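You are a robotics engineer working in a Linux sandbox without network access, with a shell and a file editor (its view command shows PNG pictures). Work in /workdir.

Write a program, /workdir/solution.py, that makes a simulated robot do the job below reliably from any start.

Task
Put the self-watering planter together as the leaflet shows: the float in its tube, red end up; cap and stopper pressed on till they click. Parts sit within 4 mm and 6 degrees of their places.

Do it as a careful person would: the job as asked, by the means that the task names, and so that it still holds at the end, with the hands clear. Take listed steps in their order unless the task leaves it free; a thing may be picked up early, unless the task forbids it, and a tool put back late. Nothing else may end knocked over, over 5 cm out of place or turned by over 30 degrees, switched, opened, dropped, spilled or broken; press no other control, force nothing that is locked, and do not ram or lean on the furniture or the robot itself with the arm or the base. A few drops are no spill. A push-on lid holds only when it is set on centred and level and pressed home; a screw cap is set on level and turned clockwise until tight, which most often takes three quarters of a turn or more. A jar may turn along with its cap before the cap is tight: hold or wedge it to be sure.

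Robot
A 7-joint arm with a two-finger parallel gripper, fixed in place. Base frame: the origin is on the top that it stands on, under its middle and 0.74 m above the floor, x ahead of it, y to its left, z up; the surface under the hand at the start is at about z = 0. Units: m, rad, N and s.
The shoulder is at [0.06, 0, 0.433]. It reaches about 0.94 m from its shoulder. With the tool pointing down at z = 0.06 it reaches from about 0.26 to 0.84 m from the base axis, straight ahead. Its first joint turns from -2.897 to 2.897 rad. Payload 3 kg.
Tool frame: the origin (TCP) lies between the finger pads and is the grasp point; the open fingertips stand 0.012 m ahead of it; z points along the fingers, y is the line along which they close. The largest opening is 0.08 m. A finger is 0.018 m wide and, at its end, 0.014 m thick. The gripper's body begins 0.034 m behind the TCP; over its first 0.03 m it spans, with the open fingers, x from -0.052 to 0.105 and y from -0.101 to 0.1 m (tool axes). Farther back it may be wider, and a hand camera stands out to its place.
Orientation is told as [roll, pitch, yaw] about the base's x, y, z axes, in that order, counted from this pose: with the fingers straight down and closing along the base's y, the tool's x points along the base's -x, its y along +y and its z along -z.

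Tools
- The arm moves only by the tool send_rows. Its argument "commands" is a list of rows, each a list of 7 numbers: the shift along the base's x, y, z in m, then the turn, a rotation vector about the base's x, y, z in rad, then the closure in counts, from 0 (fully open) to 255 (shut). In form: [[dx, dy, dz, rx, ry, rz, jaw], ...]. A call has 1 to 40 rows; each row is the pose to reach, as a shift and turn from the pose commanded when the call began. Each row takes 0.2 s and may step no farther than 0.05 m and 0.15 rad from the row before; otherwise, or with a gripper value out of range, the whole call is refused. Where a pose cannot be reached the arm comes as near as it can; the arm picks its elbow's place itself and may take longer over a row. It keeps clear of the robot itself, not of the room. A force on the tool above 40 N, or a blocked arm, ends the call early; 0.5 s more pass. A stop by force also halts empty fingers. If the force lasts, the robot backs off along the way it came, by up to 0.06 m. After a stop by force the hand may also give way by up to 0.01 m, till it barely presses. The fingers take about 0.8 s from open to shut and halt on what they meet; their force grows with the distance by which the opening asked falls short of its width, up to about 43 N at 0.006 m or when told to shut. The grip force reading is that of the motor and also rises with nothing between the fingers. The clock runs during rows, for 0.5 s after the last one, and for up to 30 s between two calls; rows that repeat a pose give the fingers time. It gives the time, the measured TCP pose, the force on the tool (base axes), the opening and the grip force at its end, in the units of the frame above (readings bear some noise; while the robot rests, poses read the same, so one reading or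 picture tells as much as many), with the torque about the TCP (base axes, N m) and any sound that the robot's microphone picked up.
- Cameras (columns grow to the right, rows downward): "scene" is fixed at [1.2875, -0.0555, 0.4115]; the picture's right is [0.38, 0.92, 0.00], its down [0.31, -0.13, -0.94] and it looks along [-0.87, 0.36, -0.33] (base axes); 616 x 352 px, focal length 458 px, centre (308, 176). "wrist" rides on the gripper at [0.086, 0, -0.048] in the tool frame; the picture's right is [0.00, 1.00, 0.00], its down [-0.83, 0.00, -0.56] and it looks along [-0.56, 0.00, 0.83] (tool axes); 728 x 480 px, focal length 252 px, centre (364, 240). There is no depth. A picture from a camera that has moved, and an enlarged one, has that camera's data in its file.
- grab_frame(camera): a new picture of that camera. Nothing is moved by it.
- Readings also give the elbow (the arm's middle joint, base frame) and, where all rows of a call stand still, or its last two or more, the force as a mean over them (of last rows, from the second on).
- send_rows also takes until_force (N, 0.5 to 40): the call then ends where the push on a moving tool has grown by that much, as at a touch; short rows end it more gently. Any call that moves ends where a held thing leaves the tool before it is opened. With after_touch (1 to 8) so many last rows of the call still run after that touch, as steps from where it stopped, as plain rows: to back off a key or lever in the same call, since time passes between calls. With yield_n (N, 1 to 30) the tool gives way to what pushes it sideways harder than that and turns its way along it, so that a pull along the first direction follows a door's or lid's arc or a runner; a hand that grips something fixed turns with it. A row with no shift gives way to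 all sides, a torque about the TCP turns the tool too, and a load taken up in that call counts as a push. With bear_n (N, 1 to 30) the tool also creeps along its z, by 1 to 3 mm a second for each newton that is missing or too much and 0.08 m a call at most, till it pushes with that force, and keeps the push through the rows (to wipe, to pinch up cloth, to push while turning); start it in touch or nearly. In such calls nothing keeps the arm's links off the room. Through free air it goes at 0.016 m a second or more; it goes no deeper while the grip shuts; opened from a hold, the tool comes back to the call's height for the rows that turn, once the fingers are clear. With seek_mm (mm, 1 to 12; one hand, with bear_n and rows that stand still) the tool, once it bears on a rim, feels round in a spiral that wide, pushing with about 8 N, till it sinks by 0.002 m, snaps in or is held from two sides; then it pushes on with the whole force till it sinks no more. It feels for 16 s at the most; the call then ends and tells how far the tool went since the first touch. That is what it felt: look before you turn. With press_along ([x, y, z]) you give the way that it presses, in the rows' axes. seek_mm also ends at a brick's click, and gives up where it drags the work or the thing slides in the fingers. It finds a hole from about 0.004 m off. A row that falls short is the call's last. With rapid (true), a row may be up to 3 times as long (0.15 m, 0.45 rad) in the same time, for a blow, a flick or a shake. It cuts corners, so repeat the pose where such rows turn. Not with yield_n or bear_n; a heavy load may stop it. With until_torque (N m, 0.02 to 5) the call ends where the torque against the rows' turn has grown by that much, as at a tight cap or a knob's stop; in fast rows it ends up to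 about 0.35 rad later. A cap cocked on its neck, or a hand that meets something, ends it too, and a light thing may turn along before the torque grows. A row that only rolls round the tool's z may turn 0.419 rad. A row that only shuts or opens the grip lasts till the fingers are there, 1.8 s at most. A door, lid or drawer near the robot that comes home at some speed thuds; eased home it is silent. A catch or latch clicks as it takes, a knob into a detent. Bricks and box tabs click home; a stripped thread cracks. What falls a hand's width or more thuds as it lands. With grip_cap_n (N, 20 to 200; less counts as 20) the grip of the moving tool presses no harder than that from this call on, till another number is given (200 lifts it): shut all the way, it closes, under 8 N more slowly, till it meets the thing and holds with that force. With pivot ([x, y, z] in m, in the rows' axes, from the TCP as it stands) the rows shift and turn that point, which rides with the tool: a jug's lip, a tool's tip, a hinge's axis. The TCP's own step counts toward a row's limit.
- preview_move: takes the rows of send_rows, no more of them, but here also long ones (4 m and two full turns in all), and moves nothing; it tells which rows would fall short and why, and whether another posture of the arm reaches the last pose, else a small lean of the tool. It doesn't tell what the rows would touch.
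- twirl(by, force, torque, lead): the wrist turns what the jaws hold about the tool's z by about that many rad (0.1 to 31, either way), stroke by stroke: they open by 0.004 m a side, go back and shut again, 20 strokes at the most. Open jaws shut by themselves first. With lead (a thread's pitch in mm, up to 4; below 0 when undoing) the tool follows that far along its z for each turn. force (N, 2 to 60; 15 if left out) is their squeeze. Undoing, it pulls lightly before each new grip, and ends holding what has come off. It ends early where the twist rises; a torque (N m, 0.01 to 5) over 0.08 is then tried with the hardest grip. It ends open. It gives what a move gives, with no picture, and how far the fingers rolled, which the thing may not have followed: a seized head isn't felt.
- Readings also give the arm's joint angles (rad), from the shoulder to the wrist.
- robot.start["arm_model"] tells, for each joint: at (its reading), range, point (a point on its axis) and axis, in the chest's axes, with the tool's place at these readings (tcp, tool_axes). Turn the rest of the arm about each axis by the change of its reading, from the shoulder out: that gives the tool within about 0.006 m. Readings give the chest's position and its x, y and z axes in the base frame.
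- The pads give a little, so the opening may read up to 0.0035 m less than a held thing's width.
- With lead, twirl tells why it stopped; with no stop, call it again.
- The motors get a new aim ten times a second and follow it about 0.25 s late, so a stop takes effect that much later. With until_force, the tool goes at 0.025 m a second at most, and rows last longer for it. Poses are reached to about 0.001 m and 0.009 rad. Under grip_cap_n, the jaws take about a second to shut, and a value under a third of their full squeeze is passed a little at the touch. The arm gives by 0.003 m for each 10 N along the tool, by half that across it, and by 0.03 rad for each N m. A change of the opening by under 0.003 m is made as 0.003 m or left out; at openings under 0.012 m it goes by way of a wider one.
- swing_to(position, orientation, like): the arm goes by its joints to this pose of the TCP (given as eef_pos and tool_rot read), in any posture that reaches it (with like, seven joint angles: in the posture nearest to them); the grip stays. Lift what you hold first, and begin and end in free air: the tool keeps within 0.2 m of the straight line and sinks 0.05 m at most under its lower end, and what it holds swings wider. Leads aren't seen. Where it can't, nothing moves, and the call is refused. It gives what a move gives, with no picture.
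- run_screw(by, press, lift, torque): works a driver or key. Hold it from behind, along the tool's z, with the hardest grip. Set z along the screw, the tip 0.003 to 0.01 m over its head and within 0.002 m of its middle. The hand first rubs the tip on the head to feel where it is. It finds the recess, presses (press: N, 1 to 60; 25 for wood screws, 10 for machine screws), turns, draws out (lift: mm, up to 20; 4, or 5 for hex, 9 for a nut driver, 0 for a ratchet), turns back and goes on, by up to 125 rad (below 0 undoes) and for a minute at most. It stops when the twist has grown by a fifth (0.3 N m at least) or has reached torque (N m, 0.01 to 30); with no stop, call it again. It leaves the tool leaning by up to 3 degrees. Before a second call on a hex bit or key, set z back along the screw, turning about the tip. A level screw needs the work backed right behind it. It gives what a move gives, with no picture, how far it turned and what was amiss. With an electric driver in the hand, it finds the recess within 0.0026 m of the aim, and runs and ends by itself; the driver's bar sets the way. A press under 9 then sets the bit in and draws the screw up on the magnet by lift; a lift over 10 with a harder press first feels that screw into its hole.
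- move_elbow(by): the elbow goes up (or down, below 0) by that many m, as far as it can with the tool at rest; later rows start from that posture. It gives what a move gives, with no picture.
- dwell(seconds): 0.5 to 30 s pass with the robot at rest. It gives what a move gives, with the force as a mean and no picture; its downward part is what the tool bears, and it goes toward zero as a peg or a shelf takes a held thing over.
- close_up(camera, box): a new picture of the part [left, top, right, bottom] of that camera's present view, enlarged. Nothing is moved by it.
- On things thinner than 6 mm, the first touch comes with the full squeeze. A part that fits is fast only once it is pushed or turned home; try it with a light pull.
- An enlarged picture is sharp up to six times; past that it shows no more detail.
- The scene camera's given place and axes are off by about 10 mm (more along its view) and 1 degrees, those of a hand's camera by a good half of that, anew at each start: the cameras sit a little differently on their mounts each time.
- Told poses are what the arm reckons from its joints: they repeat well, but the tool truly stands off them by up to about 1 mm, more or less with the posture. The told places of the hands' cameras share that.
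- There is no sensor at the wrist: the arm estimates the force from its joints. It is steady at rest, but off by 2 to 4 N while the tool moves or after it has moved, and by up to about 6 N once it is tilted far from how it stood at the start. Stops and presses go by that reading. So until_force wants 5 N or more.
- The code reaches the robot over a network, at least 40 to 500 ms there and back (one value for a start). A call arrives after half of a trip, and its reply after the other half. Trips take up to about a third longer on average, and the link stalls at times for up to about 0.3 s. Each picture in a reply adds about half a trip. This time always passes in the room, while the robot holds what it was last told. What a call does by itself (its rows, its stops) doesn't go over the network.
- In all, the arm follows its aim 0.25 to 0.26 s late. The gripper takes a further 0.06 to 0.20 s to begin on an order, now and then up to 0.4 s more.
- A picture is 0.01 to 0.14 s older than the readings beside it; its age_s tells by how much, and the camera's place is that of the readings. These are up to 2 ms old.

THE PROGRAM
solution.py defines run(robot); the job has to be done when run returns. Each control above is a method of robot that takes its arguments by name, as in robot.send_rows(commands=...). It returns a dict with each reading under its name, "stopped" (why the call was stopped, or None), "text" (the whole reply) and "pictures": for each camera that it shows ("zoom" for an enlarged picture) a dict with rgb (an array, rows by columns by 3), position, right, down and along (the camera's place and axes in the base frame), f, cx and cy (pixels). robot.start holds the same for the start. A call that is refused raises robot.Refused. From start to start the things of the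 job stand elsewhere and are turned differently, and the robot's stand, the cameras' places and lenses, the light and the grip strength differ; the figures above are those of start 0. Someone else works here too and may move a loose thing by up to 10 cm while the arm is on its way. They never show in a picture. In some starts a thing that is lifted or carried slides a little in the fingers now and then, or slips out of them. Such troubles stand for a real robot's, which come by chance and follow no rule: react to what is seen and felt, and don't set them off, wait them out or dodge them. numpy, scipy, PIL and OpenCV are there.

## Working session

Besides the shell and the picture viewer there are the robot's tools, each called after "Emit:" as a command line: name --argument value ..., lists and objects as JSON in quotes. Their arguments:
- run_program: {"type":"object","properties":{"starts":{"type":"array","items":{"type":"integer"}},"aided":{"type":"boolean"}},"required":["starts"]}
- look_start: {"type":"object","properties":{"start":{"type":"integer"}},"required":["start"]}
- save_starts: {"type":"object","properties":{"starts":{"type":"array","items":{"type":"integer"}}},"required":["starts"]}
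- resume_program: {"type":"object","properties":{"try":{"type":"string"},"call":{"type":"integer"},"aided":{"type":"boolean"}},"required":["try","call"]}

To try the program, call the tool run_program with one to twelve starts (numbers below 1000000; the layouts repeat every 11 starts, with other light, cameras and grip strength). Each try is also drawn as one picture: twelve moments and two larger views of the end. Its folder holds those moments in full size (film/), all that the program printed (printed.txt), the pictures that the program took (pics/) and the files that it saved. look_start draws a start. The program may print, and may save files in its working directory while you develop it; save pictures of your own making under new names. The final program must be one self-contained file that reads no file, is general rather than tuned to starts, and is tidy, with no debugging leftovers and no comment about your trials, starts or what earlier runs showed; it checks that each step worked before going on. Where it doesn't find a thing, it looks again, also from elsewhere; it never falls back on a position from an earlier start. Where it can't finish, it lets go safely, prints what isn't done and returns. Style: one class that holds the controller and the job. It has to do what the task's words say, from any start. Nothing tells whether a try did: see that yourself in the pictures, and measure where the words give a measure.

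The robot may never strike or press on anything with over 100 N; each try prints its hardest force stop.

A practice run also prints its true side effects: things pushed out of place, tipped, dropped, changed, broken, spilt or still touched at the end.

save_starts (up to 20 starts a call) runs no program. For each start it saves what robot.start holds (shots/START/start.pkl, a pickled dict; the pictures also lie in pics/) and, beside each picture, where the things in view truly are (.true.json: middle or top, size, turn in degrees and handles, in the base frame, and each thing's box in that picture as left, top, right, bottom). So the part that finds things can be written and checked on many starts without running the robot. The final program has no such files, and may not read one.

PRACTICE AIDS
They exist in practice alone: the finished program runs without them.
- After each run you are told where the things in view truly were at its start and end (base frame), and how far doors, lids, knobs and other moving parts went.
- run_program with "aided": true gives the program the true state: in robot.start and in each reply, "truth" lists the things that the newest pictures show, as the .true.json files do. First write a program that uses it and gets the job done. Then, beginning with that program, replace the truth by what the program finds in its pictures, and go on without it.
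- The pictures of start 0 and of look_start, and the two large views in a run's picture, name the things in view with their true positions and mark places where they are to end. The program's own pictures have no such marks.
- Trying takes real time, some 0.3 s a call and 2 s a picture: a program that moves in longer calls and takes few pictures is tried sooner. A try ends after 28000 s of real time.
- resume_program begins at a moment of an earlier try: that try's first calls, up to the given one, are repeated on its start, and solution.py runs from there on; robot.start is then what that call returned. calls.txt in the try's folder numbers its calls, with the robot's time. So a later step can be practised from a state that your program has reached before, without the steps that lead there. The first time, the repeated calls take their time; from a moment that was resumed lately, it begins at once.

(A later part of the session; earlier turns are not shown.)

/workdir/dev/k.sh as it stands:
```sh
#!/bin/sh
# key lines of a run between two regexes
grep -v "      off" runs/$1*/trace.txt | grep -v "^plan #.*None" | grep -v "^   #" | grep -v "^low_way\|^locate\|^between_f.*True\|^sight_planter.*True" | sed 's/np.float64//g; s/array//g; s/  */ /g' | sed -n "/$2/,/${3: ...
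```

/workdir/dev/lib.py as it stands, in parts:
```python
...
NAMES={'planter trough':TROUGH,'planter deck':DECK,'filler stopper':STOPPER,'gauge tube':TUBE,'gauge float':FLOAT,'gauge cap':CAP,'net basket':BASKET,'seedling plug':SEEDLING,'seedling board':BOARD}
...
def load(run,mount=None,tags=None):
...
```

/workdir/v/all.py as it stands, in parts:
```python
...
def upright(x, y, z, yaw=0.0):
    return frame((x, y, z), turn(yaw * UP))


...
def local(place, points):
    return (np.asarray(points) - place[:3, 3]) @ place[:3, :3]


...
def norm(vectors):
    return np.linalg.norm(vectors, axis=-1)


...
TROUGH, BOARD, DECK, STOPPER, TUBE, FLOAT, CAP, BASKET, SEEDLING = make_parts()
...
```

```bash
cd /workdir; W=170 N=120 dev/k.sh 073_start257 "STEP.*deck"; cat src/b_parts.py
```

```text
STEP #31 deck
plan #32 1.3s ('deck', (([ 0.081, 0.269, 0.022, 1.426, 0.68 , -0. ]), (0.048), ([0., 0., 1.]), (3.17)))
refresh #35 0.2s (True, 'deck@[0.08 0.269 0.012] err[ 0.7 -1.3 0. ] dyaw0.3 tilt0.0/0')
pick #40 8.6s (True, 'deck', '')
sight_load #43 0.0s ('deck@[0.404 0.261 0.107] err[ 0.4 -1.2 0.3] dyaw0.1 tilt0.5/0', (0.98))
lower #45 0.0s (True, 'deck', ([ 0.4, -0.3, -0. ]), 0, ([1.36, 0.69, 0. ]))
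insert #47 1.0s (True, 'deck')
inspect #48 0.1s (np.True_, 'deck@[0.404 0.261 0.07 ] err[ 0.4 -1.4 0.2] dyaw0.4 tilt0.0/0', ([ 0.5, -0.2, 0.2]))
STEP #48 stopper
plan #49 4.4s ('stopper', (([ 0.836, 0.234, 0.034, 1.178, -0.42 , 0. ]), (0.049), ([0., 0., 1.]), (6.09)))
refresh #52 0.2s (True, 'stopper@[0.835 0.233 0.021] err[-0.1 -1.8 -0. ] tilt0.0/0')
pick #57 6.2s (True, 'stopper', '')
sight_load #61 0.1s ('stopper@[0.404 0.261 0.119] err[-1. -0.8 -1.4] tilt4.7/0', (0.94))
lower #69 0.0s (True, 'stopper', ([-0.8, -0. , -2.2]), 0, ([ 1.1 , -0.51, 0. ]))
insert #71 2.7s (True, 'stopper')
inspect #72 0.1s (True, 'stopper@[0.404 0.261 0.085] err[ 0.1 -0.7 1.2] tilt0.0/0', ([-0.8, 0.1, 0. ]))
press_home #72 0.0s (True, True)
STEP #72 tube
plan #76 1.0s ('tube', (([0.645, 0.236, 0.1 , 0.002, 0. , 0. ]), (0.04), ([0., 0., 1.]), (0.86)))
refresh #79 0.2s (True, 'tube@[0.646 0.234 0.061] err[ 0.6 -0.5 0. ] tilt0.0/0')
pick #84 9.4s (True, 'tube', '')
sight_load #87 0.0s ('tube@[0.511 0.281 0.14 ] err[ 0.8 -0.4 -0.2] tilt0.4/0', (0.8))
lower #89 0.0s (True, 'tube', ([-0.7, 0.2, 0.3]), 0, ([0.05, 0. , 0. ]))
insert #91 2.0s (True, 'tube')
inspect #92 0.1s (True, 'tube@[0.511 0.281 0.062] err[ 0.7 -0.3 -0.3] tilt0.0/0', ([-0.6, 0.4, 0. ]))
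STEP #92 float
plan #93 10.7s ('float', (([ 0.706, 0.234, 0.094, 0. , -0.12 , 0. ]), (0.03), ([0., 0., 1.]), (3.6)))
refresh #96 0.3s (True, 'float@[0.705 0.234 0.053] err[ 0.5 -0.6 0. ] tilt0.0/0')
pick #101 18.7s (True, 'float', '')
sight_load #104 0.0s ('float@[0.51 0.28 0.183] err[ 0.1 -0.5 0.3] tilt1.1/0', (0.85))
lower #106 0.0s (True, 'float', ([-0.6, -0.4, 30.7]), 31, ([ 0.05, -0.14, -0. ]))
insert #108 2.2s (True, 'float')
inspect #109 0.1s (True, 'float@[0.51 0.28 0.058] err[ 0.3 -0.6 -0.3] tilt0.0/0', ([-0.6, -0.4, 0. ]))
STEP #109 cap
plan #110 2.6s ('cap', (([ 0.771, 0.234, 0.025, 0.916, -0.12 , 0. ]), (0.048), ([0., 0., 1.]), (3.87)))
refresh #113 0.2s (True, 'cap@[0.77 0.234 0.016] err[ 0.2 -1.3 0. ] tilt0.0/0')
pick #118 9.5s (True, 'cap', '')
sight_load #121 0.0s ('cap@[0.511 0.281 0.146] err[-0.2 -1.3 -0.5] tilt0.2/0', (1.0))
lower #124 0.0s (True, 'cap', ([0.3, 0.2, 0.2]), 0, ([ 0.97, -0.12, -0. ]))
insert #126 2.2s (True, 'cap')
inspect #127 0.1s (True, 'cap@[0.511 0.281 0.111] err[-0.2 -0.9 -0.3] tilt0.0/0', ([0.3, 0.2, 0. ]))
press_home #127 0.0s (True, True)
STEP #127 basket
plan #128 9.0s ('basket', (([ 0.636, 0.314, 0.06 , 0.654, -0.12 , 0. ]), (0.076), ([0., 0., 1.]), (3.18)))
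refresh #131 0.2s (True, 'basket@[0.636 0.314 0.032] err[ 0.8 -0.7 -0.1] tilt0.0/0')
pick #136 20.9s (True, 'basket', '')
sight_load #139 0.0s ('basket@[0.461 0.272 0.111] err[ 0.7 0.5 -1. ] tilt0.4/0', (0.88))
lower #141 0.0s (True, 'basket', ([ 0.8, 0.1, -0.8]), 0, ([ 0.97, -0.13, 0. ]))
insert #143 2.1s (True, 'basket')
inspect #144 0.1s (True, 'basket@[0.461 0.272 0.051] err[1.1 0.5 0.2] tilt0.0/0', ([ 0.9, -0. , 0. ]))
STEP #144 basket
plan #145 11.1s ('basket', (([0.708, 0.314, 0.06 , 2.618, 0.12 , 0. ]), (0.076), ([0., 0., 1.]), (3.33)))
refresh #148 0.2s (True, 'basket@[0.709 0.313 0.032] err[ 1.5 -1.7 -0.1] tilt0.0/0')
pick #153 18.6s (True, 'basket', '')
sight_load #156 0.0s ('basket@[0.349 0.25 0.111] err[ 0.2 -0.7 -1.4] tilt0.9/1', (0.85))
lower #158 0.0s (True, 'basket', ([-0.1, 0.4, -1.2]), 0, ([2.41, 0.11, 0. ]))
insert #160 2.3s (True, 'basket')
inspect #161 0.1s (True, 'basket@[0.35 0.25 0.051] err[ 0.4 -0.9 0.2] tilt0.0/0', ([0. , 0.4, 0. ]))
STEP #161 seedling
plan #162 25.3s ('seedling', (([0.776, 0.313, 0.069, 2.62 , 0. , 0. ]), (0.054), ([0., 0., 1.]), (13.9)))
refresh #165 0.4s (True, 'seedling@[0.776 0.314 0.056] err[ 0.5 -1.3 0.2] dyaw-82.4 tilt0.0/0')
pick #170 27.2s (True, 'seedling', '')
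sight_load #173 0.6s ('seedling@[0.461 0.271 0.147] err[ 0.4 -0.3 -0.3] dyaw-82.7 tilt0.4/0', (0.55))
lower #175 0.0s (True, 'seedling', ([-0.8, -0.3, 0.2]), 0, ([1.1 , 0.01, 0. ]))
insert #177 3.3s (True, 'seedling')
inspect #178 0.1s (True, 'seedling@[0.461 0.27 0.079] err[-0.1 -1. 0.3] dyaw1.7 tilt0.0/0', ([-0.9, -1. , -0.2]))
nudge #186 9.6s (True, ([ 0. , 0. , 0. , -1.468, 0. , 0. ]), 'seedling@[0.462 0.27 0.079] err[ 0.6 -1.5 0.3] dyaw-82.4 tilt0.0/0')
inspect #187 0.1s (True, 'seedling@[0.462 0.269 0.079] err[-0.1 -0.9 0.1] dyaw0.8 tilt0.0/0', ([-0. , -2. , -0.3]))
STEP #187 seedling
plan #188 17.1s ('seedling', (([0.837, 0.313, 0.067, 3.14 , 0.66 , 0. ]), (0.055), ([-0.613, 0.001, 0.79 ]), (7.72)))
refresh #192 0.3s (True, 'seedling@[0.84 0.314 0.056] err[ 1.6 -0.9 0.2] dyaw0.1 tilt0.0/0')
pick #197 18.1s (True, 'seedling', '')
sight_load #201 0.5s ('seedling@[0.351 0.25 0.146] err[ 1.8 -0.9 -1. ] dyaw0.8 tilt0.3/0', (0.67))
lower #203 0.0s (True, 'seedling', ([ 0.2, -0.8, -0.8]), 0, ([3.33, 0.66, 0. ]))
insert #205 4.5s (True, 'seedling')
inspect #206 0.1s (True, 'seedling@[0.35 0.25 0.079] err[ 1. -1. 0.3] dyaw0.4 tilt0.0/0', ([-0.8, -0.3, -0.1]))
inspect #212 0.1s (True, 'seedling@[0.462 0.269 0.079] err[-0.1 -1.1 0.2] dyaw0.5 tilt0.0/0', ([-0.2, -1.9, -0.3]))
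inspect #215 0.1s (True, 'seedling@[0.349 0.25 0.079] err[ 0.4 -0.7 0.3] dyaw0.4 tilt0.0/0', ([-1.4, 0. , -0.2]))


# ---------------------------------------------------------------- the parts
# A part's own frame has its origin under the middle of its foot.

BASKET_HOLES = (0.056, -0.056)
GAUGE_HOLE = 0.108
RACK = box((-0.113, -0.01), (-0.065, -0.025), (0.009, 0.035))
TUBE_SOCKET = np.array([-0.09, -0.045, 0.009])


def shape(name, solids, holes=(), symmetry=0.0, sunk=False):
    """How a part looks: convex solids with their colours, and the rims of holes through the first of them.

    symmetry is the turn about z after which it looks the same (0: round); walls hide the near edges of a sunk one.
    """
    (first, colour), height = solids[0], max(solid[:, 2].max() for solid, _ in solids)
    return SimpleNamespace(name=name, solids=solids, holes=holes, symmetry=symmetry, sunk=sunk, colour=colour,
                           core=(first.min(0) + first.max(0)) / 2, size=np.ptp(first, axis=0), middle=height / 2 * UP)


def part(looks, skin, seated=None, sure=0.7, stances=(), low_level=None):
    """A part: how it looks, loose and seated, points on its skin, and the support that makes a find of it sure.

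    stances are the hand's (cost, lean, level of the fingertips over the foot) in taking it.
    At low_level it can be taken as well when it lies.
    """
    low, high = skin.min(0), skin.max(0)
    shares = [(1, 1, 1)] if looks.symmetry else [(1, 0.38, 1), (0.75, 0.75, 1), (0.38, 1, 1)]
    bounds = np.array([[low + high, (high - low) * share] for share in shares]) / 2
    return SimpleNamespace(**vars(looks), skin=skin, bounds=bounds, seated=seated or looks, sure=sure,
                           stances=stances, low_level=low_level)


def gentle(level):
    leans = (0.0, -0.12, 0.12, -0.22, 0.22, -0.32, 0.32, -0.42, 0.42, 0.55, -0.5, 0.68)
    return [(0.15 * rank, lean, level) for rank, lean in enumerate(leans)]


def make_parts():
    walls = box_skin(box((-0.135, 0.135), (-0.05, 0.05), (0.02, 0.07)), 0.004)
    walls = np.vstack([walls[(abs(walls[:, :2]) > [0.134, 0.049]).any(1)], walls * [0.963, 0.9, 1]])
    walls = walls[(abs(walls[:, :2]) > [0.129, 0.044]).any(1) & (walls[:, 2] > 0.03)]
    trough = part(shape('trough', [(np.vstack([rounded_rectangle(0.264, 0.097, 0.011, 0.001),
                                               rounded_rectangle(0.2698, 0.098, 0.011, 0.0685),
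                                               rounded_rectangle(0.267, 0.095, 0.01, 0.07)]), 'teal')],
                        symmetry=np.pi), walls, sure=0.6)

    board_top = box_skin(box((-0.135, 0.135), (-0.08, 0.08), (0.009, 0.009)), 0.008)
    board = part(shape('board', [(np.vstack([rounded_rectangle(0.27, 0.16, 0.001, z) for z in (0, 0.009)]), 'wood')],
                       symmetry=np.pi),
                 np.vstack([board_top, box_skin(RACK)]), sure=0.5)

    plate = [(np.vstack([rounded_rectangle(0.2553, 0.0853, 0.007, z) for z in (0, 0.005)]), 'clay'),
             (lathe((0.0152, 0.005), (0.0152, 0.024)), 'clay')]
    bores = list(zip((*BASKET_HOLES, GAUGE_HOLE), (0.025, 0.025, 0.0123)))
    holes = [(ring(radius, 0, x), ring(radius, 0.005, x)) for x, radius in bores]
    top = box_skin(box((-0.128, 0.128), (-0.043, 0.043), (0.005, 0.005)))
    for x, radius in bores:
        top = top[norm(top[:, :2] - [x, 0]) > radius]
    deck = part(shape('deck', plate, holes, 2 * np.pi),
                np.vstack([top, round_skin((0.0152, 0.005), (0.0152, 0.024), (0.011, 0.024))]),
                shape('deck', plate, holes, 2 * np.pi, sunk=True), sure=0.72, stances=gentle(0.0075))

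    head = (lathe((0.0143, 0.009), (0.0153, 0.01), (0.0153, 0.0228), (0.0141, 0.024)), 'blue')
    stopper = part(shape('stopper', [head, (lathe((0.0096, 0), (0.0096, 0.009)), 'blue')]),
                   round_skin((0.0096, 0), (0.0153, 0.009), (0.0153, 0.024), (0, 0.024)), shape('stopper', [head]),
                   sure=0.7, stances=gentle(0.0105))

    collar = lathe((0.0155, 0.0535), (0.0155, 0.0585))
    tube = part(shape('tube', [(lathe((0.009, 0), (0.01125, 0.0025), (0.01125, 0.104)), 'glass'), (collar, 'grey')]),
                np.vstack([round_skin((0.01125, 0), (0.01125, 0.104)), ring(0.0155, 0.056)]),
                shape('tube', [(collar, 'smoke'), (lathe((0.01125, 0.0585), (0.01125, 0.104)), 'clear')]),
                sure=0.66, stances=gentle(0.079), low_level=0.012)

    knob = (lathe((0.005, 0.0685), (0.006, 0.0695), (0.006, 0.086), (0.0045, 0.088)), 'red')
    float_ = part(shape('float', [knob, (lathe((0.002, 0.036), (0.002, 0.0685)), 'red'),
                                  (lathe((0.007, 0), (0.007, 0.035)), 'clear')]),
                  round_skin((0.007, 0), (0.007, 0.036), (0.002, 0.038), (0.002, 0.066), (0.006, 0.0685),
                             (0.006, 0.088), (0, 0.088)),
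                  shape('float', [(knob[0], 'pink')]), sure=0.5, stances=gentle(0.072),
                  low_level=0.006)

    cap = part(shape('cap', [(lathe((0.015, 0), (0.015, 0.013), (0.014, 0.014)), 'green')]),
               round_skin((0.015, 0), (0.015, 0.014), (0, 0.014)), sure=0.7, stances=gentle(0.003))

    rim = (lathe((0.029, 0.035), (0.029, 0.046)), 'black')
    basket = part(shape('basket', [rim, (lathe((0.0188, 0), (0.0223, 0.035)), 'black')]),
                  round_skin((0.0188, 0), (0.0223, 0.035), (0.029, 0.035), (0.029, 0.046), (0.021, 0.046)),
                  shape('basket', [rim]), sure=0.72, stances=gentle(0.038), low_level=0.01)

    leaves = [(np.reshape(rim_mm, (-1, 3)) / 1000, 'green') for rim_mm in (
        (-0.5, 0, 79, 5.5, 1, 81.5, 11.5, 5.5, 87, 11.5, 11.5, 91, 7.5, 20, 93.5,
         0, 33, 94.5, -5, 23, 94, -10.5, 12.5, 93, -11, 5.5, 87.5, -6.5, 1.5, 83),
        (0, -1.5, 79, -7, -2.5, 81.5, -11, -8, 85.5, -10.5, -14.5, 89, -5.5, -23.5, 90,
         0, -33.5, 91, 5.5, -24, 90, 10, -16.5, 89, 12, -9, 85.5, 9, -3.5, 80.5))]
    leaf = np.vstack([ring(share, 0, count=20) * [0.013, 0.018, 0] + [0, 0.018, 0] for share in (1, 0.5)])
    leaf[:, 2] = np.interp(leaf[:, 1], (0, 0.006, 0.0125, 0.036), (0.077, 0.0855, 0.09, 0.093))
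    crown = ((0.0186, 0.042), (0.0182, 0.051), (0.0165, 0.053))
    plug = round_skin((0.0144, 0), *crown, (0.002, 0.053), (0.002, 0.078))
    under_leaves = ((0, 0.8, 0.041), (0.15, 0.87, 0.041), (0.3, 0.73, 0.041), (1, 0.66, 0.043), (9, 0.0, 0.0485))
    seedling = part(shape('seedling', [(lathe((0.0134, 0), (0.0144, 0.001), *crown), 'soil')] + leaves, symmetry=np.pi),
                    np.vstack([plug, leaf, leaf * [1, -1, 1]]),
                    shape('seedling', [(lathe(*crown), 'soil')] + leaves, symmetry=np.pi),
                    sure=0.55, stances=under_leaves, low_level=0.015)
    return trough, board, deck, stopper, tube, float_, cap, basket, seedling


TROUGH, BOARD, DECK, STOPPER, TUBE, FLOAT, CAP, BASKET, SEEDLING = make_parts()
CAP_MOUTH = shape('mouth', [(ring(0.0113, 0), 'grey')])
PAD_CORNER = np.array([0.009, 0.049, 0.01])
OPEN_PADS = shape('pads', [((PAD_CORNER - [[0, 0, 0], [0, 0.007, 0], [0, 0.007, 0.015], [0, 0, 0.015]]) * [1, side, 1],
                            'rubber') for side in (-1, 1)])


def turned_like(place, model):
    """An oblong part's place, turned end for end if it then lies more like the model."""
    return place @ upright(0, 0, 0, np.pi * (place[:3, 0] @ model[:3, 0] < 0))


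def motion(kind, before, after):
    """The least motion that takes a part from one place to another, as far as its looks tell."""
    flips = (0, np.pi) if kind.symmetry == np.pi else (0,)
    return max((after @ upright(0, 0, 0, flip) @ np.linalg.inv(before) for flip in flips), key=np.trace)


def grounded(kind, axes):
    """A part on the ground, turned so, with its middle over the origin."""
    return frame(np.r_[-(axes @ kind.skin.mean(0))[:2], -(kind.skin @ axes[2]).min()], axes)


def laid(kind, angle):
    return grounded(kind, turn([0, angle, 0]))


def on_side(kind, side=1):
    return min((laid(kind, side * angle) for angle in np.arange(1.2, 1.9, 0.02)),
               key=lambda place: apply(place, kind.skin.mean(0))[2])


def standing(looks):
    """The ways in which a part may stand, as far as its first solid tells them apart."""
    oblong = looks.size[0] > 1.2 * looks.size[1]
    return [upright(0, 0, 0, yaw) for yaw in (np.arange(24) * np.pi / 24 if oblong else [0])]


def fallen(kind):
    """The other ways in which a part may come to lie, by their kind: on its side and upside down."""
    if kind is DECK:
        return []
    side = on_side(kind)
    sides = [[upright(0, 0, 0, yaw) @ side for yaw in half + np.arange(12) * np.pi / 12] for half in (0, np.pi)]
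    return sides + [[laid(kind, np.pi)]] * (kind in (STOPPER, BASKET))


def girth(kind, level):
    """How wide a part is for pads whose tips are at that level over its foot."""
    return 2 * norm(kind.skin[abs(kind.skin[:, 2] - level - 0.009) < 0.009, :2]).max()


def canonical(kind, place):
    """The same place of a round part, turned about its own axis so that its x points up as far as it can."""
    return place if kind.symmetry else place @ upright(0, 0, 0, np.arctan2(place[2, 1], place[2, 0]))


def grips_across(kind, place):
    """(cost, tool frame, the part's frame, width) of the ways to take a part by its sides."""
    spins, stances = [(0, spin) for spin in np.arange(48) * np.pi / 24], kind.stances
    erect = not (kind.symmetry or 0.3 < tilt(place) < 2.8)
    if tilt(place) > 0.3:
        levels = enumerate(filter(None, (kind.stances[0][2], kind.low_level)))
        stances = [(0.6 * abs(lean) + rank, lean, level)
                   for rank, level in levels for lean in np.arange(-3.1, 3.15, 0.1)]
        if tilt(place) < 2.8:
            spins = [(5 * abs(roll), np.arctan2(place[2, 1], place[2, 0]) + side + roll)
                     for side in (0, np.pi) for roll in (0, 0.3, -0.3)]
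    for (cost, lean, level), (extra, spin) in itertools.product(stances, spins):
        height = level + max(0.012 * np.cos(lean) + 0.009 * abs(np.sin(lean)), 0.006)
        spun = place @ upright(0, 0, 0, spin)
        tool = spun @ tool_frame(np.array([0.003 * (kind is SEEDLING) * np.sin(lean), 0, height, 0, lean, 0]))
        yield cost + extra, tool, spun if erect else canonical(kind, place), girth(kind, level)


def grips_along(kind, place):
    """The same for taking a short part that lies on its side by its ends."""
    radius, length = kind.skin.max(0)[[0, 2]]
    spun = canonical(kind, place)
    for side, lean in itertools.product((1, -1), np.arange(-0.3, 0.8, 0.15)) if length < 0.05 else ():
        above = frame((radius / 2, 0, length / 2), np.array([[0, 0, 1], [-side, 0, 0], [0, -side, 0]]))
        yield 3 + abs(lean), spun @ above @ tool_frame(np.array([0, 0, 0, 0, lean, 0])), spun, length


def grips(kind, place, ground):
    """The ways to have a part between the pads. A lying one may be met askew: the closing pads then square it."""
    lying = 1.1 < tilt(place) < 2.0
    for cost, tool, held, width in [*grips_across(kind, place), *(grips_along(kind, place) if lying else ())]:
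        rise = max(0, ground + 0.002 - apply(tool, corners(finger_boxes(width + 0.009)[:2]))[:, 2].min())
        if tool[2, 2] > -0.6 or rise > abs(tool[2, :3]) @ [0.009, 0, 0.012] - 0.003:
            continue
        tool[:3, 3] += rise * (UP - tool[2, 1] * tool[:3, 1]) / (1 - tool[2, 1] ** 2)
        for skew in (0, 0.2, -0.2, 0.4, -0.4) if lying and (abs(tool[2, 1]) < 0.1 or cost >= 3) else (0,):
            pose = pose_of(frame(tool[:3, 3], turn(skew * UP) @ tool[:3, :3]))
            yield SimpleNamespace(cost=cost + 15 * skew ** 2, pose=pose, grasp=np.linalg.inv(tool) @ held, width=width,
                                  span=width / np.cos(skew) + 0.021 * abs(np.tan(skew)))


def shoving(kind, place, way, ground, angles):
    """The pose in which the shut hand, turned by these angles, stands just behind a thing to push it that way."""
    skin, tips = apply(place, kind.skin), apply(tool_frame(np.r_[0, 0, 0, angles]), corners(finger_boxes(0)[:4]))
    middle, height = skin.mean(0), ground + 0.0025 - tips[:, 2].min()
    lane = (skin - middle)[abs((skin - middle) @ np.cross(UP, way)) < 0.025]
    tips = tips[tips[:, 2] + height < max(skin[:, 2].max(), ground + 0.015)]
    foot = tips[tips[:, 2] + height < ground + 0.012].mean(0)
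    back = ((tips - foot) @ way).max() - (lane @ way).min() + 0.006
    return np.r_[(middle - foot - back * way)[:2], height, angles]


def rolling(kind, place, way, back, angles):
    """The same for fingertips that stand just over the thing, that far behind its ridge, to roll it along."""
    body = apply(place, kind.solids[0][0])
    tips = apply(tool_frame(np.r_[0, 0, 0, angles]), corners(finger_boxes(0)[:2]))
    foot = tips[tips[:, 2] < tips[:, 2].min() + 0.002].mean(0)
    return np.r_[(body.mean(0) - foot - back * way)[:2], body[:, 2].max() + 0.003 - tips[:, 2].min(), angles]


FINGERTIPS = np.vstack([np.linspace(*edge, 40) for block in finger_boxes(0.08)[:2]
                        for edge in itertools.combinations(corners(block[None]), 2) if np.equal(*edge).sum() == 2])


def hooked(x, y, *angles):
    """The pose in which the open hand, turned by these angles, dips one fingertip into a hole of the lying deck."""
    points = apply(tool_frame(np.r_[0, 0, 0, angles]), FINGERTIPS)
    low = points[:, 2].min()
    dipped = points[points[:, 2] < low + 0.004, :2]
    return np.r_[[x, y] - (dipped.min(0) + dipped.max(0)) / 2, 0.0012 - low, angles]


def climbs(pose, way):
    """Whether the dipped fingertip leads that way with an edge so shallow that it would climb out of the hole."""
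    points = apply(tool_frame(pose), FINGERTIPS)
    upper, lower = ((points[points[:, 2] < level] @ way).max() for level in (0.005, 0.003))
    return upper - lower > 0.002


def towed(place, hole, to):
    """Where the lying deck trails to when its hole at that x is dragged a short way, to a point."""
    shift = np.r_[to - apply(place, [hole, 0, 0])[:2], 0]
    swing = hole * (place[:3, 1] @ shift) / (0.07 ** 2 + hole ** 2)
    return frame(shift) @ place @ upright(hole, 0, 0, swing) @ frame((-hole, 0, 0))
```

```bash
cd /workdir; cat > dev/t41b.py <<'E'
from lib import *
rows=[]
for run in sys.argv[1:]:
  for d in sorted(glob.glob(f'/workdir/runs/{run}*')):
    L=pickle.load(open(d+'/log.pkl','rb')); T=L[-1]['truth']
    try:
        tr=[t for t in T if t['name']=='planter trough'][0]; P=upright(*tr['centre'][:2],0,np.radians(tr['yaw'])); s=d[-8:]
        cap=[t for t in T if t['name']=='gauge cap'][0]
    except IndexError: continue
    if local(P,cap['centre'])[0]<0: P=P@upright(0,0,0,np.pi)
    row={}
    for t in T:
        k=NAMES.get(t['name'])
        if k in (DECK,STOPPER,TUBE,FLOAT,CAP,BASKET,SEEDLING):
            c=local(P,t['centre']); x={'tube':.108,'float':.108,'cap':.108,'deck':0,'stopper':0}.get(k.name,.056*np.sign(c[0]))
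            row[k.name[:3]+('' if k not in (BASKET,SEEDLING) else '+' if x>0 else '-')]=(c[:2]-[x,0])*1e3
    keys=['dec','tub','flo','bas+','see+','bas-','see-']
    if all(k in row for k in keys) and max(norm(v) for v in row.values())<10:
        rows.append([row[k] for k in keys]); print(s,'yaw',tr['yaw'],' '.join('%s(%4.1f %4.1f)'%(k,*row[k]) for k in keys))
rows=np.array(rows); print(rows.mean(0).round(1).tolist()); print(rows.std(0).round(1).tolist())
E
cd dev; python3 t41b.py 046 047 070 073; python3 - <<'E'
from lib import *
L=pickle.load(open(glob.glob('/workdir/runs/073_start257*')[0]+'/log.pkl','rb'))
for t in L[-1]['truth']: print({k:v for k,v in t.items() if k not in ('box',)})
E
```

```text
start211 yaw -3.0 dec( 1.1 -0.9) tub( 1.2 -1.3) flo( 2.2 -1.2) bas+( 1.2 -2.0) see+( 1.1 -1.0) bas-( 0.0 -1.9) see-( 1.0 -1.9)
start212 yaw 4.0 dec( 0.9 -1.1) tub( 2.2 -1.7) flo( 2.1 -2.7) bas+( 1.0 -2.0) see+( 2.0 -2.1) bas-( 0.8 -1.2) see-( 0.9 -0.2)
start213 yaw 11.0 dec(-1.0  0.2) tub(-0.3 -1.6) flo( 1.6 -2.0) bas+(-1.3 -1.5) see+(-0.1 -0.7) bas-(-0.7  1.9) see-( 0.1  0.7)
start214 yaw 3.0 dec( 0.1  1.0) tub( 0.3  2.3) flo(-0.7  2.4) bas+( 0.1  1.1) see+( 0.1  1.1) bas-(-0.1 -0.1) see-( 1.0  1.9)
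start215 yaw -11.0 dec( 1.2 -0.8) tub( 1.0 -0.2) flo( 2.0 -0.0) bas+( 1.1 -0.1) see+( 1.1 -0.1) bas-( 0.1 -0.7) see-( 2.1 -0.3)
start217 yaw 28.0 dec( 1.4  0.4) tub( 2.1  0.4) flo( 1.2  0.8) bas+( 0.8  0.4) see+( 0.4 -0.5) bas-( 0.5  0.0) see-( 0.5  0.0)
start218 yaw 8.0 dec( 1.3  1.8) tub( 2.6  3.6) flo( 3.4  2.5) bas+( 1.8  2.0) see+( 2.8  1.8) bas-( 1.6  0.6) see-( 0.7  1.7)
start219 yaw -5.0 dec(-0.1  1.0) tub( 0.2  2.4) flo( 1.3  1.5) bas+(-0.9  0.8) see+(-0.9  1.8) bas-(-0.2  0.1) see-( 0.9 -0.8)
start220 yaw 2.0 dec( 0.0  0.0) tub( 1.0 -0.8) flo( 2.0 -1.8) bas+( 1.0 -1.0) see+( 2.0 -0.0) bas-(-0.0  1.0) see-( 1.0  0.9)
start216 yaw -13.0 dec( 1.2 -0.7) tub( 0.9 -0.5) flo( 2.1 -1.3) bas+( 1.0 -2.2) see+( 1.7 -1.0) bas-( 0.9 -1.4) see-(-0.3 -0.7)
start221 yaw 1.0 dec( 1.0 -0.0) tub( 2.0  0.1) flo( 2.0  0.1) bas+(-0.0 -1.0) see+( 1.0 -1.0) bas-( 1.0 -0.0) see-( 1.0 -0.0)
start222 yaw -3.0 dec( 0.9  1.1) tub( 2.1  0.8) flo( 3.1  0.8) bas+( 2.1  0.0) see+( 2.0  1.0) bas-(-0.1  0.1) see-(-0.1  1.1)
start223 yaw 4.0 dec( 1.0 -0.1) tub( 2.2 -0.7) flo( 3.1 -1.8) bas+( 1.0 -2.0) see+( 2.1 -1.1) bas-(-0.1 -0.1) see-(-0.1  0.9)
start224 yaw 11.0 dec(-1.0  0.2) tub(-0.1 -0.6) flo( 1.0  0.2) bas+(-0.1 -0.7) see+(-0.1 -0.7) bas-( 0.1  0.7) see-(-1.1 -0.1)
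start225 yaw 3.0 dec( 1.0 -0.1) tub( 1.2  0.3) flo( 1.3  2.3) bas+( 0.1  0.1) see+( 0.1  0.1) bas-( 1.0  0.9) see-( 0.9 -1.1)
start227 yaw -13.0 dec( 1.2 -0.7) tub(-0.3  0.2) flo( 0.9 -0.5) bas+( 0.7 -1.3) see+( 1.2 -3.2) bas-( 0.7 -0.5) see-( 0.7 -0.5)
start228 yaw 28.0 dec(-0.9  0.5) tub(-1.5  0.0) flo(-1.1 -1.3) bas+(-1.4  0.4) see+(-1.4  0.4) bas-(-2.1  1.5) see-(-1.2  1.0)
start229 yaw 8.0 dec( 1.0 -0.1) tub( 1.3  1.8) flo( 0.3  1.9) bas+( 0.6  0.1) see+( 1.7  1.0) bas-( 0.4 -0.3) see-( 0.4 -0.3)
start242 yaw 2.0 dec(-0.0 -1.0) tub( 1.0 -2.8) flo( 1.0 -2.8) bas+( 1.0 -1.0) see+( 2.0 -2.0) bas-( 1.0 -0.1) see-( 0.9 -2.1)
start243 yaw 1.0 dec( 1.0 -0.0) tub( 2.0  1.1) flo( 3.0  0.1) bas+( 1.0  0.0) see+( 1.0 -1.0) bas-( 1.0 -0.0) see-( 3.0 -0.1)
start244 yaw -3.0 dec( 0.1 -1.0) tub( 0.2 -1.3) flo( 0.3 -2.3) bas+( 1.1 -1.0) see+( 2.1 -1.0) bas-(-0.0 -0.9) see-( 1.0 -0.9)
start245 yaw 4.0 dec(-0.9  1.1) tub( 0.4  1.4) flo( 0.4  2.4) bas+(-0.8  1.2) see+( 0.3  2.1) bas-(-1.0  2.0) see-(-1.1 -0.0)
start246 yaw 11.0 dec( 0.0  0.0) tub( 0.1  0.4) flo(-1.1 -0.4) bas+(-0.7  1.5) see+(-0.9  0.5) bas-( 0.1  0.7) see-( 0.9 -0.5)
start247 yaw 3.0 dec(-1.1 -0.9) tub(-0.9 -0.6) flo( 0.1 -1.7) bas+(-1.0 -0.9) see+(-2.0 -0.8) bas-(-1.1 -1.0) see-(-1.1 -1.0)
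start248 yaw -12.0 dec(-0.2  1.0) tub( 1.2  0.7) flo( 1.2  0.7) bas+( 0.3 -0.3) see+( 1.3 -0.1) bas-( 1.7  0.7) see-( 2.4  1.9)
start249 yaw -13.0 dec( 0.7  1.2) tub( 0.2  2.4) flo( 1.2  2.6) bas+( 1.3  0.9) see+( 1.5 -0.1) bas-(-0.5  0.3) see-(-0.3 -0.7)
start250 yaw 28.0 dec( 1.4  0.4) tub( 1.2  0.8) flo( 1.6  1.7) bas+( 1.7 -0.1) see+( 1.7 -0.1) bas-( 1.0  0.9) see-( 2.8 -0.0)
start251 yaw 8.0 dec( 0.1  1.0) tub( 0.3  1.9) flo( 0.3  1.9) bas+(-0.1  2.2) see+( 0.8  2.1) bas-( 0.6  0.7) see-( 1.3 -1.4)
start253 yaw 2.0 dec( 1.0 -0.0) tub( 1.1  0.2) flo( 2.1  1.2) bas+( 1.0  0.0) see+( 1.0  0.0) bas-( 1.0  0.9) see-( 1.0 -0.1)
start254 yaw 1.0 dec( 1.0 -0.0) tub( 2.0  1.1) flo( 2.0  1.1) bas+( 1.0  0.0) see+( 0.0  1.0) bas-(-0.0 -0.0) see-(-0.0 -1.0)
start255 yaw -3.0 dec( 0.1 -1.0) tub(-0.9  0.6) flo( 0.2 -0.3) bas+( 0.1 -1.1) see+( 0.1 -1.1) bas-(-1.1  0.0) see-(-0.0 -0.9)
start256 yaw 4.0 dec( 1.0 -0.1) tub( 1.3  0.4) flo( 0.2 -0.6) bas+( 1.1  0.0) see+( 2.1 -0.1) bas-( 0.9  0.8) see-(-0.1  0.9)
start257 yaw 11.0 dec( 0.8 -1.2) tub( 1.8 -1.0) flo( 0.7 -1.8) bas+( 1.7 -2.0) see+( 3.4 -3.4) bas-( 1.9 -0.7) see-( 0.9 -0.5)
start258 yaw 3.0 dec( 0.9 -1.1) tub( 2.2  0.2) flo( 3.2  0.2) bas+( 2.1 -0.0) see+( 1.1  0.0) bas-( 1.9 -0.2) see-( 1.9 -0.2)
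start259 yaw -11.0 dec( 1.2 -0.8) tub( 2.2 -1.0) flo( 2.2 -1.0) bas+( 1.1 -0.1) see+( 2.1  0.1) bas-( 0.7  1.5) see-( 1.9  0.7)
start260 yaw -13.0 dec(-0.7 -1.2) tub(-0.3  0.2) flo( 0.7  0.5) bas+(-0.7  0.5) see+( 0.7 -1.3) bas-(-1.0 -1.9) see-( 0.2 -2.6)
start261 yaw 28.0 dec( 0.9 -0.5) tub( 1.6 -0.5) flo( 1.1 -1.4) bas+( 1.2 -1.0) see+(-0.1 -1.4) bas-( 0.5  0.0) see-( 1.4 -0.4)
start262 yaw 8.0 dec(-1.1 -0.9) tub(-0.8  1.1) flo(-1.9  0.2) bas+( 0.6  0.1) see+( 1.7  1.0) bas-( 0.4 -0.3) see-(-0.4  0.9)
start263 yaw -5.0 dec( 1.0  0.1) tub( 1.4  0.5) flo( 0.3  1.4) bas+( 0.3 -1.1) see+( 0.4 -2.1) bas-( 0.9 -0.8) see-( 0.8  0.2)
[[0.4, -0.1], [0.9, 0.3], [1.2, 0.0], [0.6, -0.3], [1.0, -0.3], [0.3, 0.1], [0.7, -0.1]]
[[0.8, 0.8], [1.0, 1.3], [1.2, 1.6], [0.9, 1.1], [1.1, 1.3], [0.9, 0.9], [1.0, 1.0]]
{'name': 'planter trough', 'centre': [0.403, 0.262, 0.035], 'size': [0.27, 0.1, 0.07], 'yaw': 11.0, 'tilt': 0, 'foot_top_z': [0.0, 0.07]}
{'name': 'planter deck', 'centre': [0.404, 0.261, 0.07], 'size': [0.256, 0.086, 0.024], 'yaw': 11.0, 'tilt': 0, 'foot_top_z': [0.058, 0.082]}
{'name': 'gauge tube', 'centre': [0.511, 0.282, 0.062], 'size': [0.031, 0.029, 0.104], 'yaw': 3.0, 'tilt': 0, 'foot_top_z': [0.01, 0.114]}
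{'name': 'gauge float', 'centre': [0.51, 0.281, 0.058], 'size': [0.014, 0.014, 0.088], 'yaw': 2.0, 'tilt': 0, 'foot_top_z': [0.014, 0.102]}
{'name': 'net basket', 'centre': [0.46, 0.271, 0.051], 'size': [0.058, 0.058, 0.046], 'yaw': 16.0, 'tilt': 0, 'foot_top_z': [0.028, 0.074]}
{'name': 'seedling plug', 'centre': [0.462, 0.27, 0.079], 'size': [0.037, 0.068, 0.095], 'yaw': -171.0, 'tilt': 0, 'foot_top_z': [0.032, 0.127]}
{'name': 'net basket', 'centre': [0.35, 0.251, 0.051], 'size': [0.058, 0.058, 0.046], 'yaw': -12.0, 'tilt': 0, 'foot_top_z': [0.028, 0.074]}
{'name': 'seedling plug', 'centre': [0.349, 0.251, 0.079], 'size': [0.037, 0.068, 0.095], 'yaw': 10.0, 'tilt': 0, 'foot_top_z': [0.032, 0.127]}
{'name': 'filler stopper', 'centre': [0.404, 0.261, 0.084], 'size': [0.031, 0.031, 0.024], 'yaw': -4.0, 'tilt': 0, 'foot_top_z': [0.072, 0.096]}
{'name': 'gauge cap', 'centre': [0.511, 0.282, 0.111], 'size': [0.03, 0.03, 0.014], 'yaw': 4.0, 'tilt': 0, 'foot_top_z': [0.104, 0.118]}
{'name': 'yellow t-shirt', 'centre': [0.526, 0.508, 0.032], 'corners': [[0.475, 0.407, 0.004], [0.644, 0.555, 0.008], [0.57, 0.607, 0.002], [0.427, 0.437, 0.004]], 'top_z': 0.111, 'own_corners': [[0.531, 0.429, 0.001], [0.522, 0.501, 0.001], [0.624, 0.557, 0.001], [0.449, 0.453, 0.001]], 'lies_open': 0.2, 'neck': [0.548, 0.592, 0.005]}
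{'name': 'seedling board', 'centre': [0.735, 0.28, 0.018], 'size': [0.27, 0.16, 0.035], 'yaw': 0.0, 'tilt': 0, 'foot_top_z': [0.0, 0.035]}
{'name': 'planter leaflet', 'centre': [0.112, 0.524, 0.133], 'size': [0.42, 0.193, 0.265], 'yaw': -2.0, 'tilt': 0, 'foot_top_z': [0.0, 0.265]}
```

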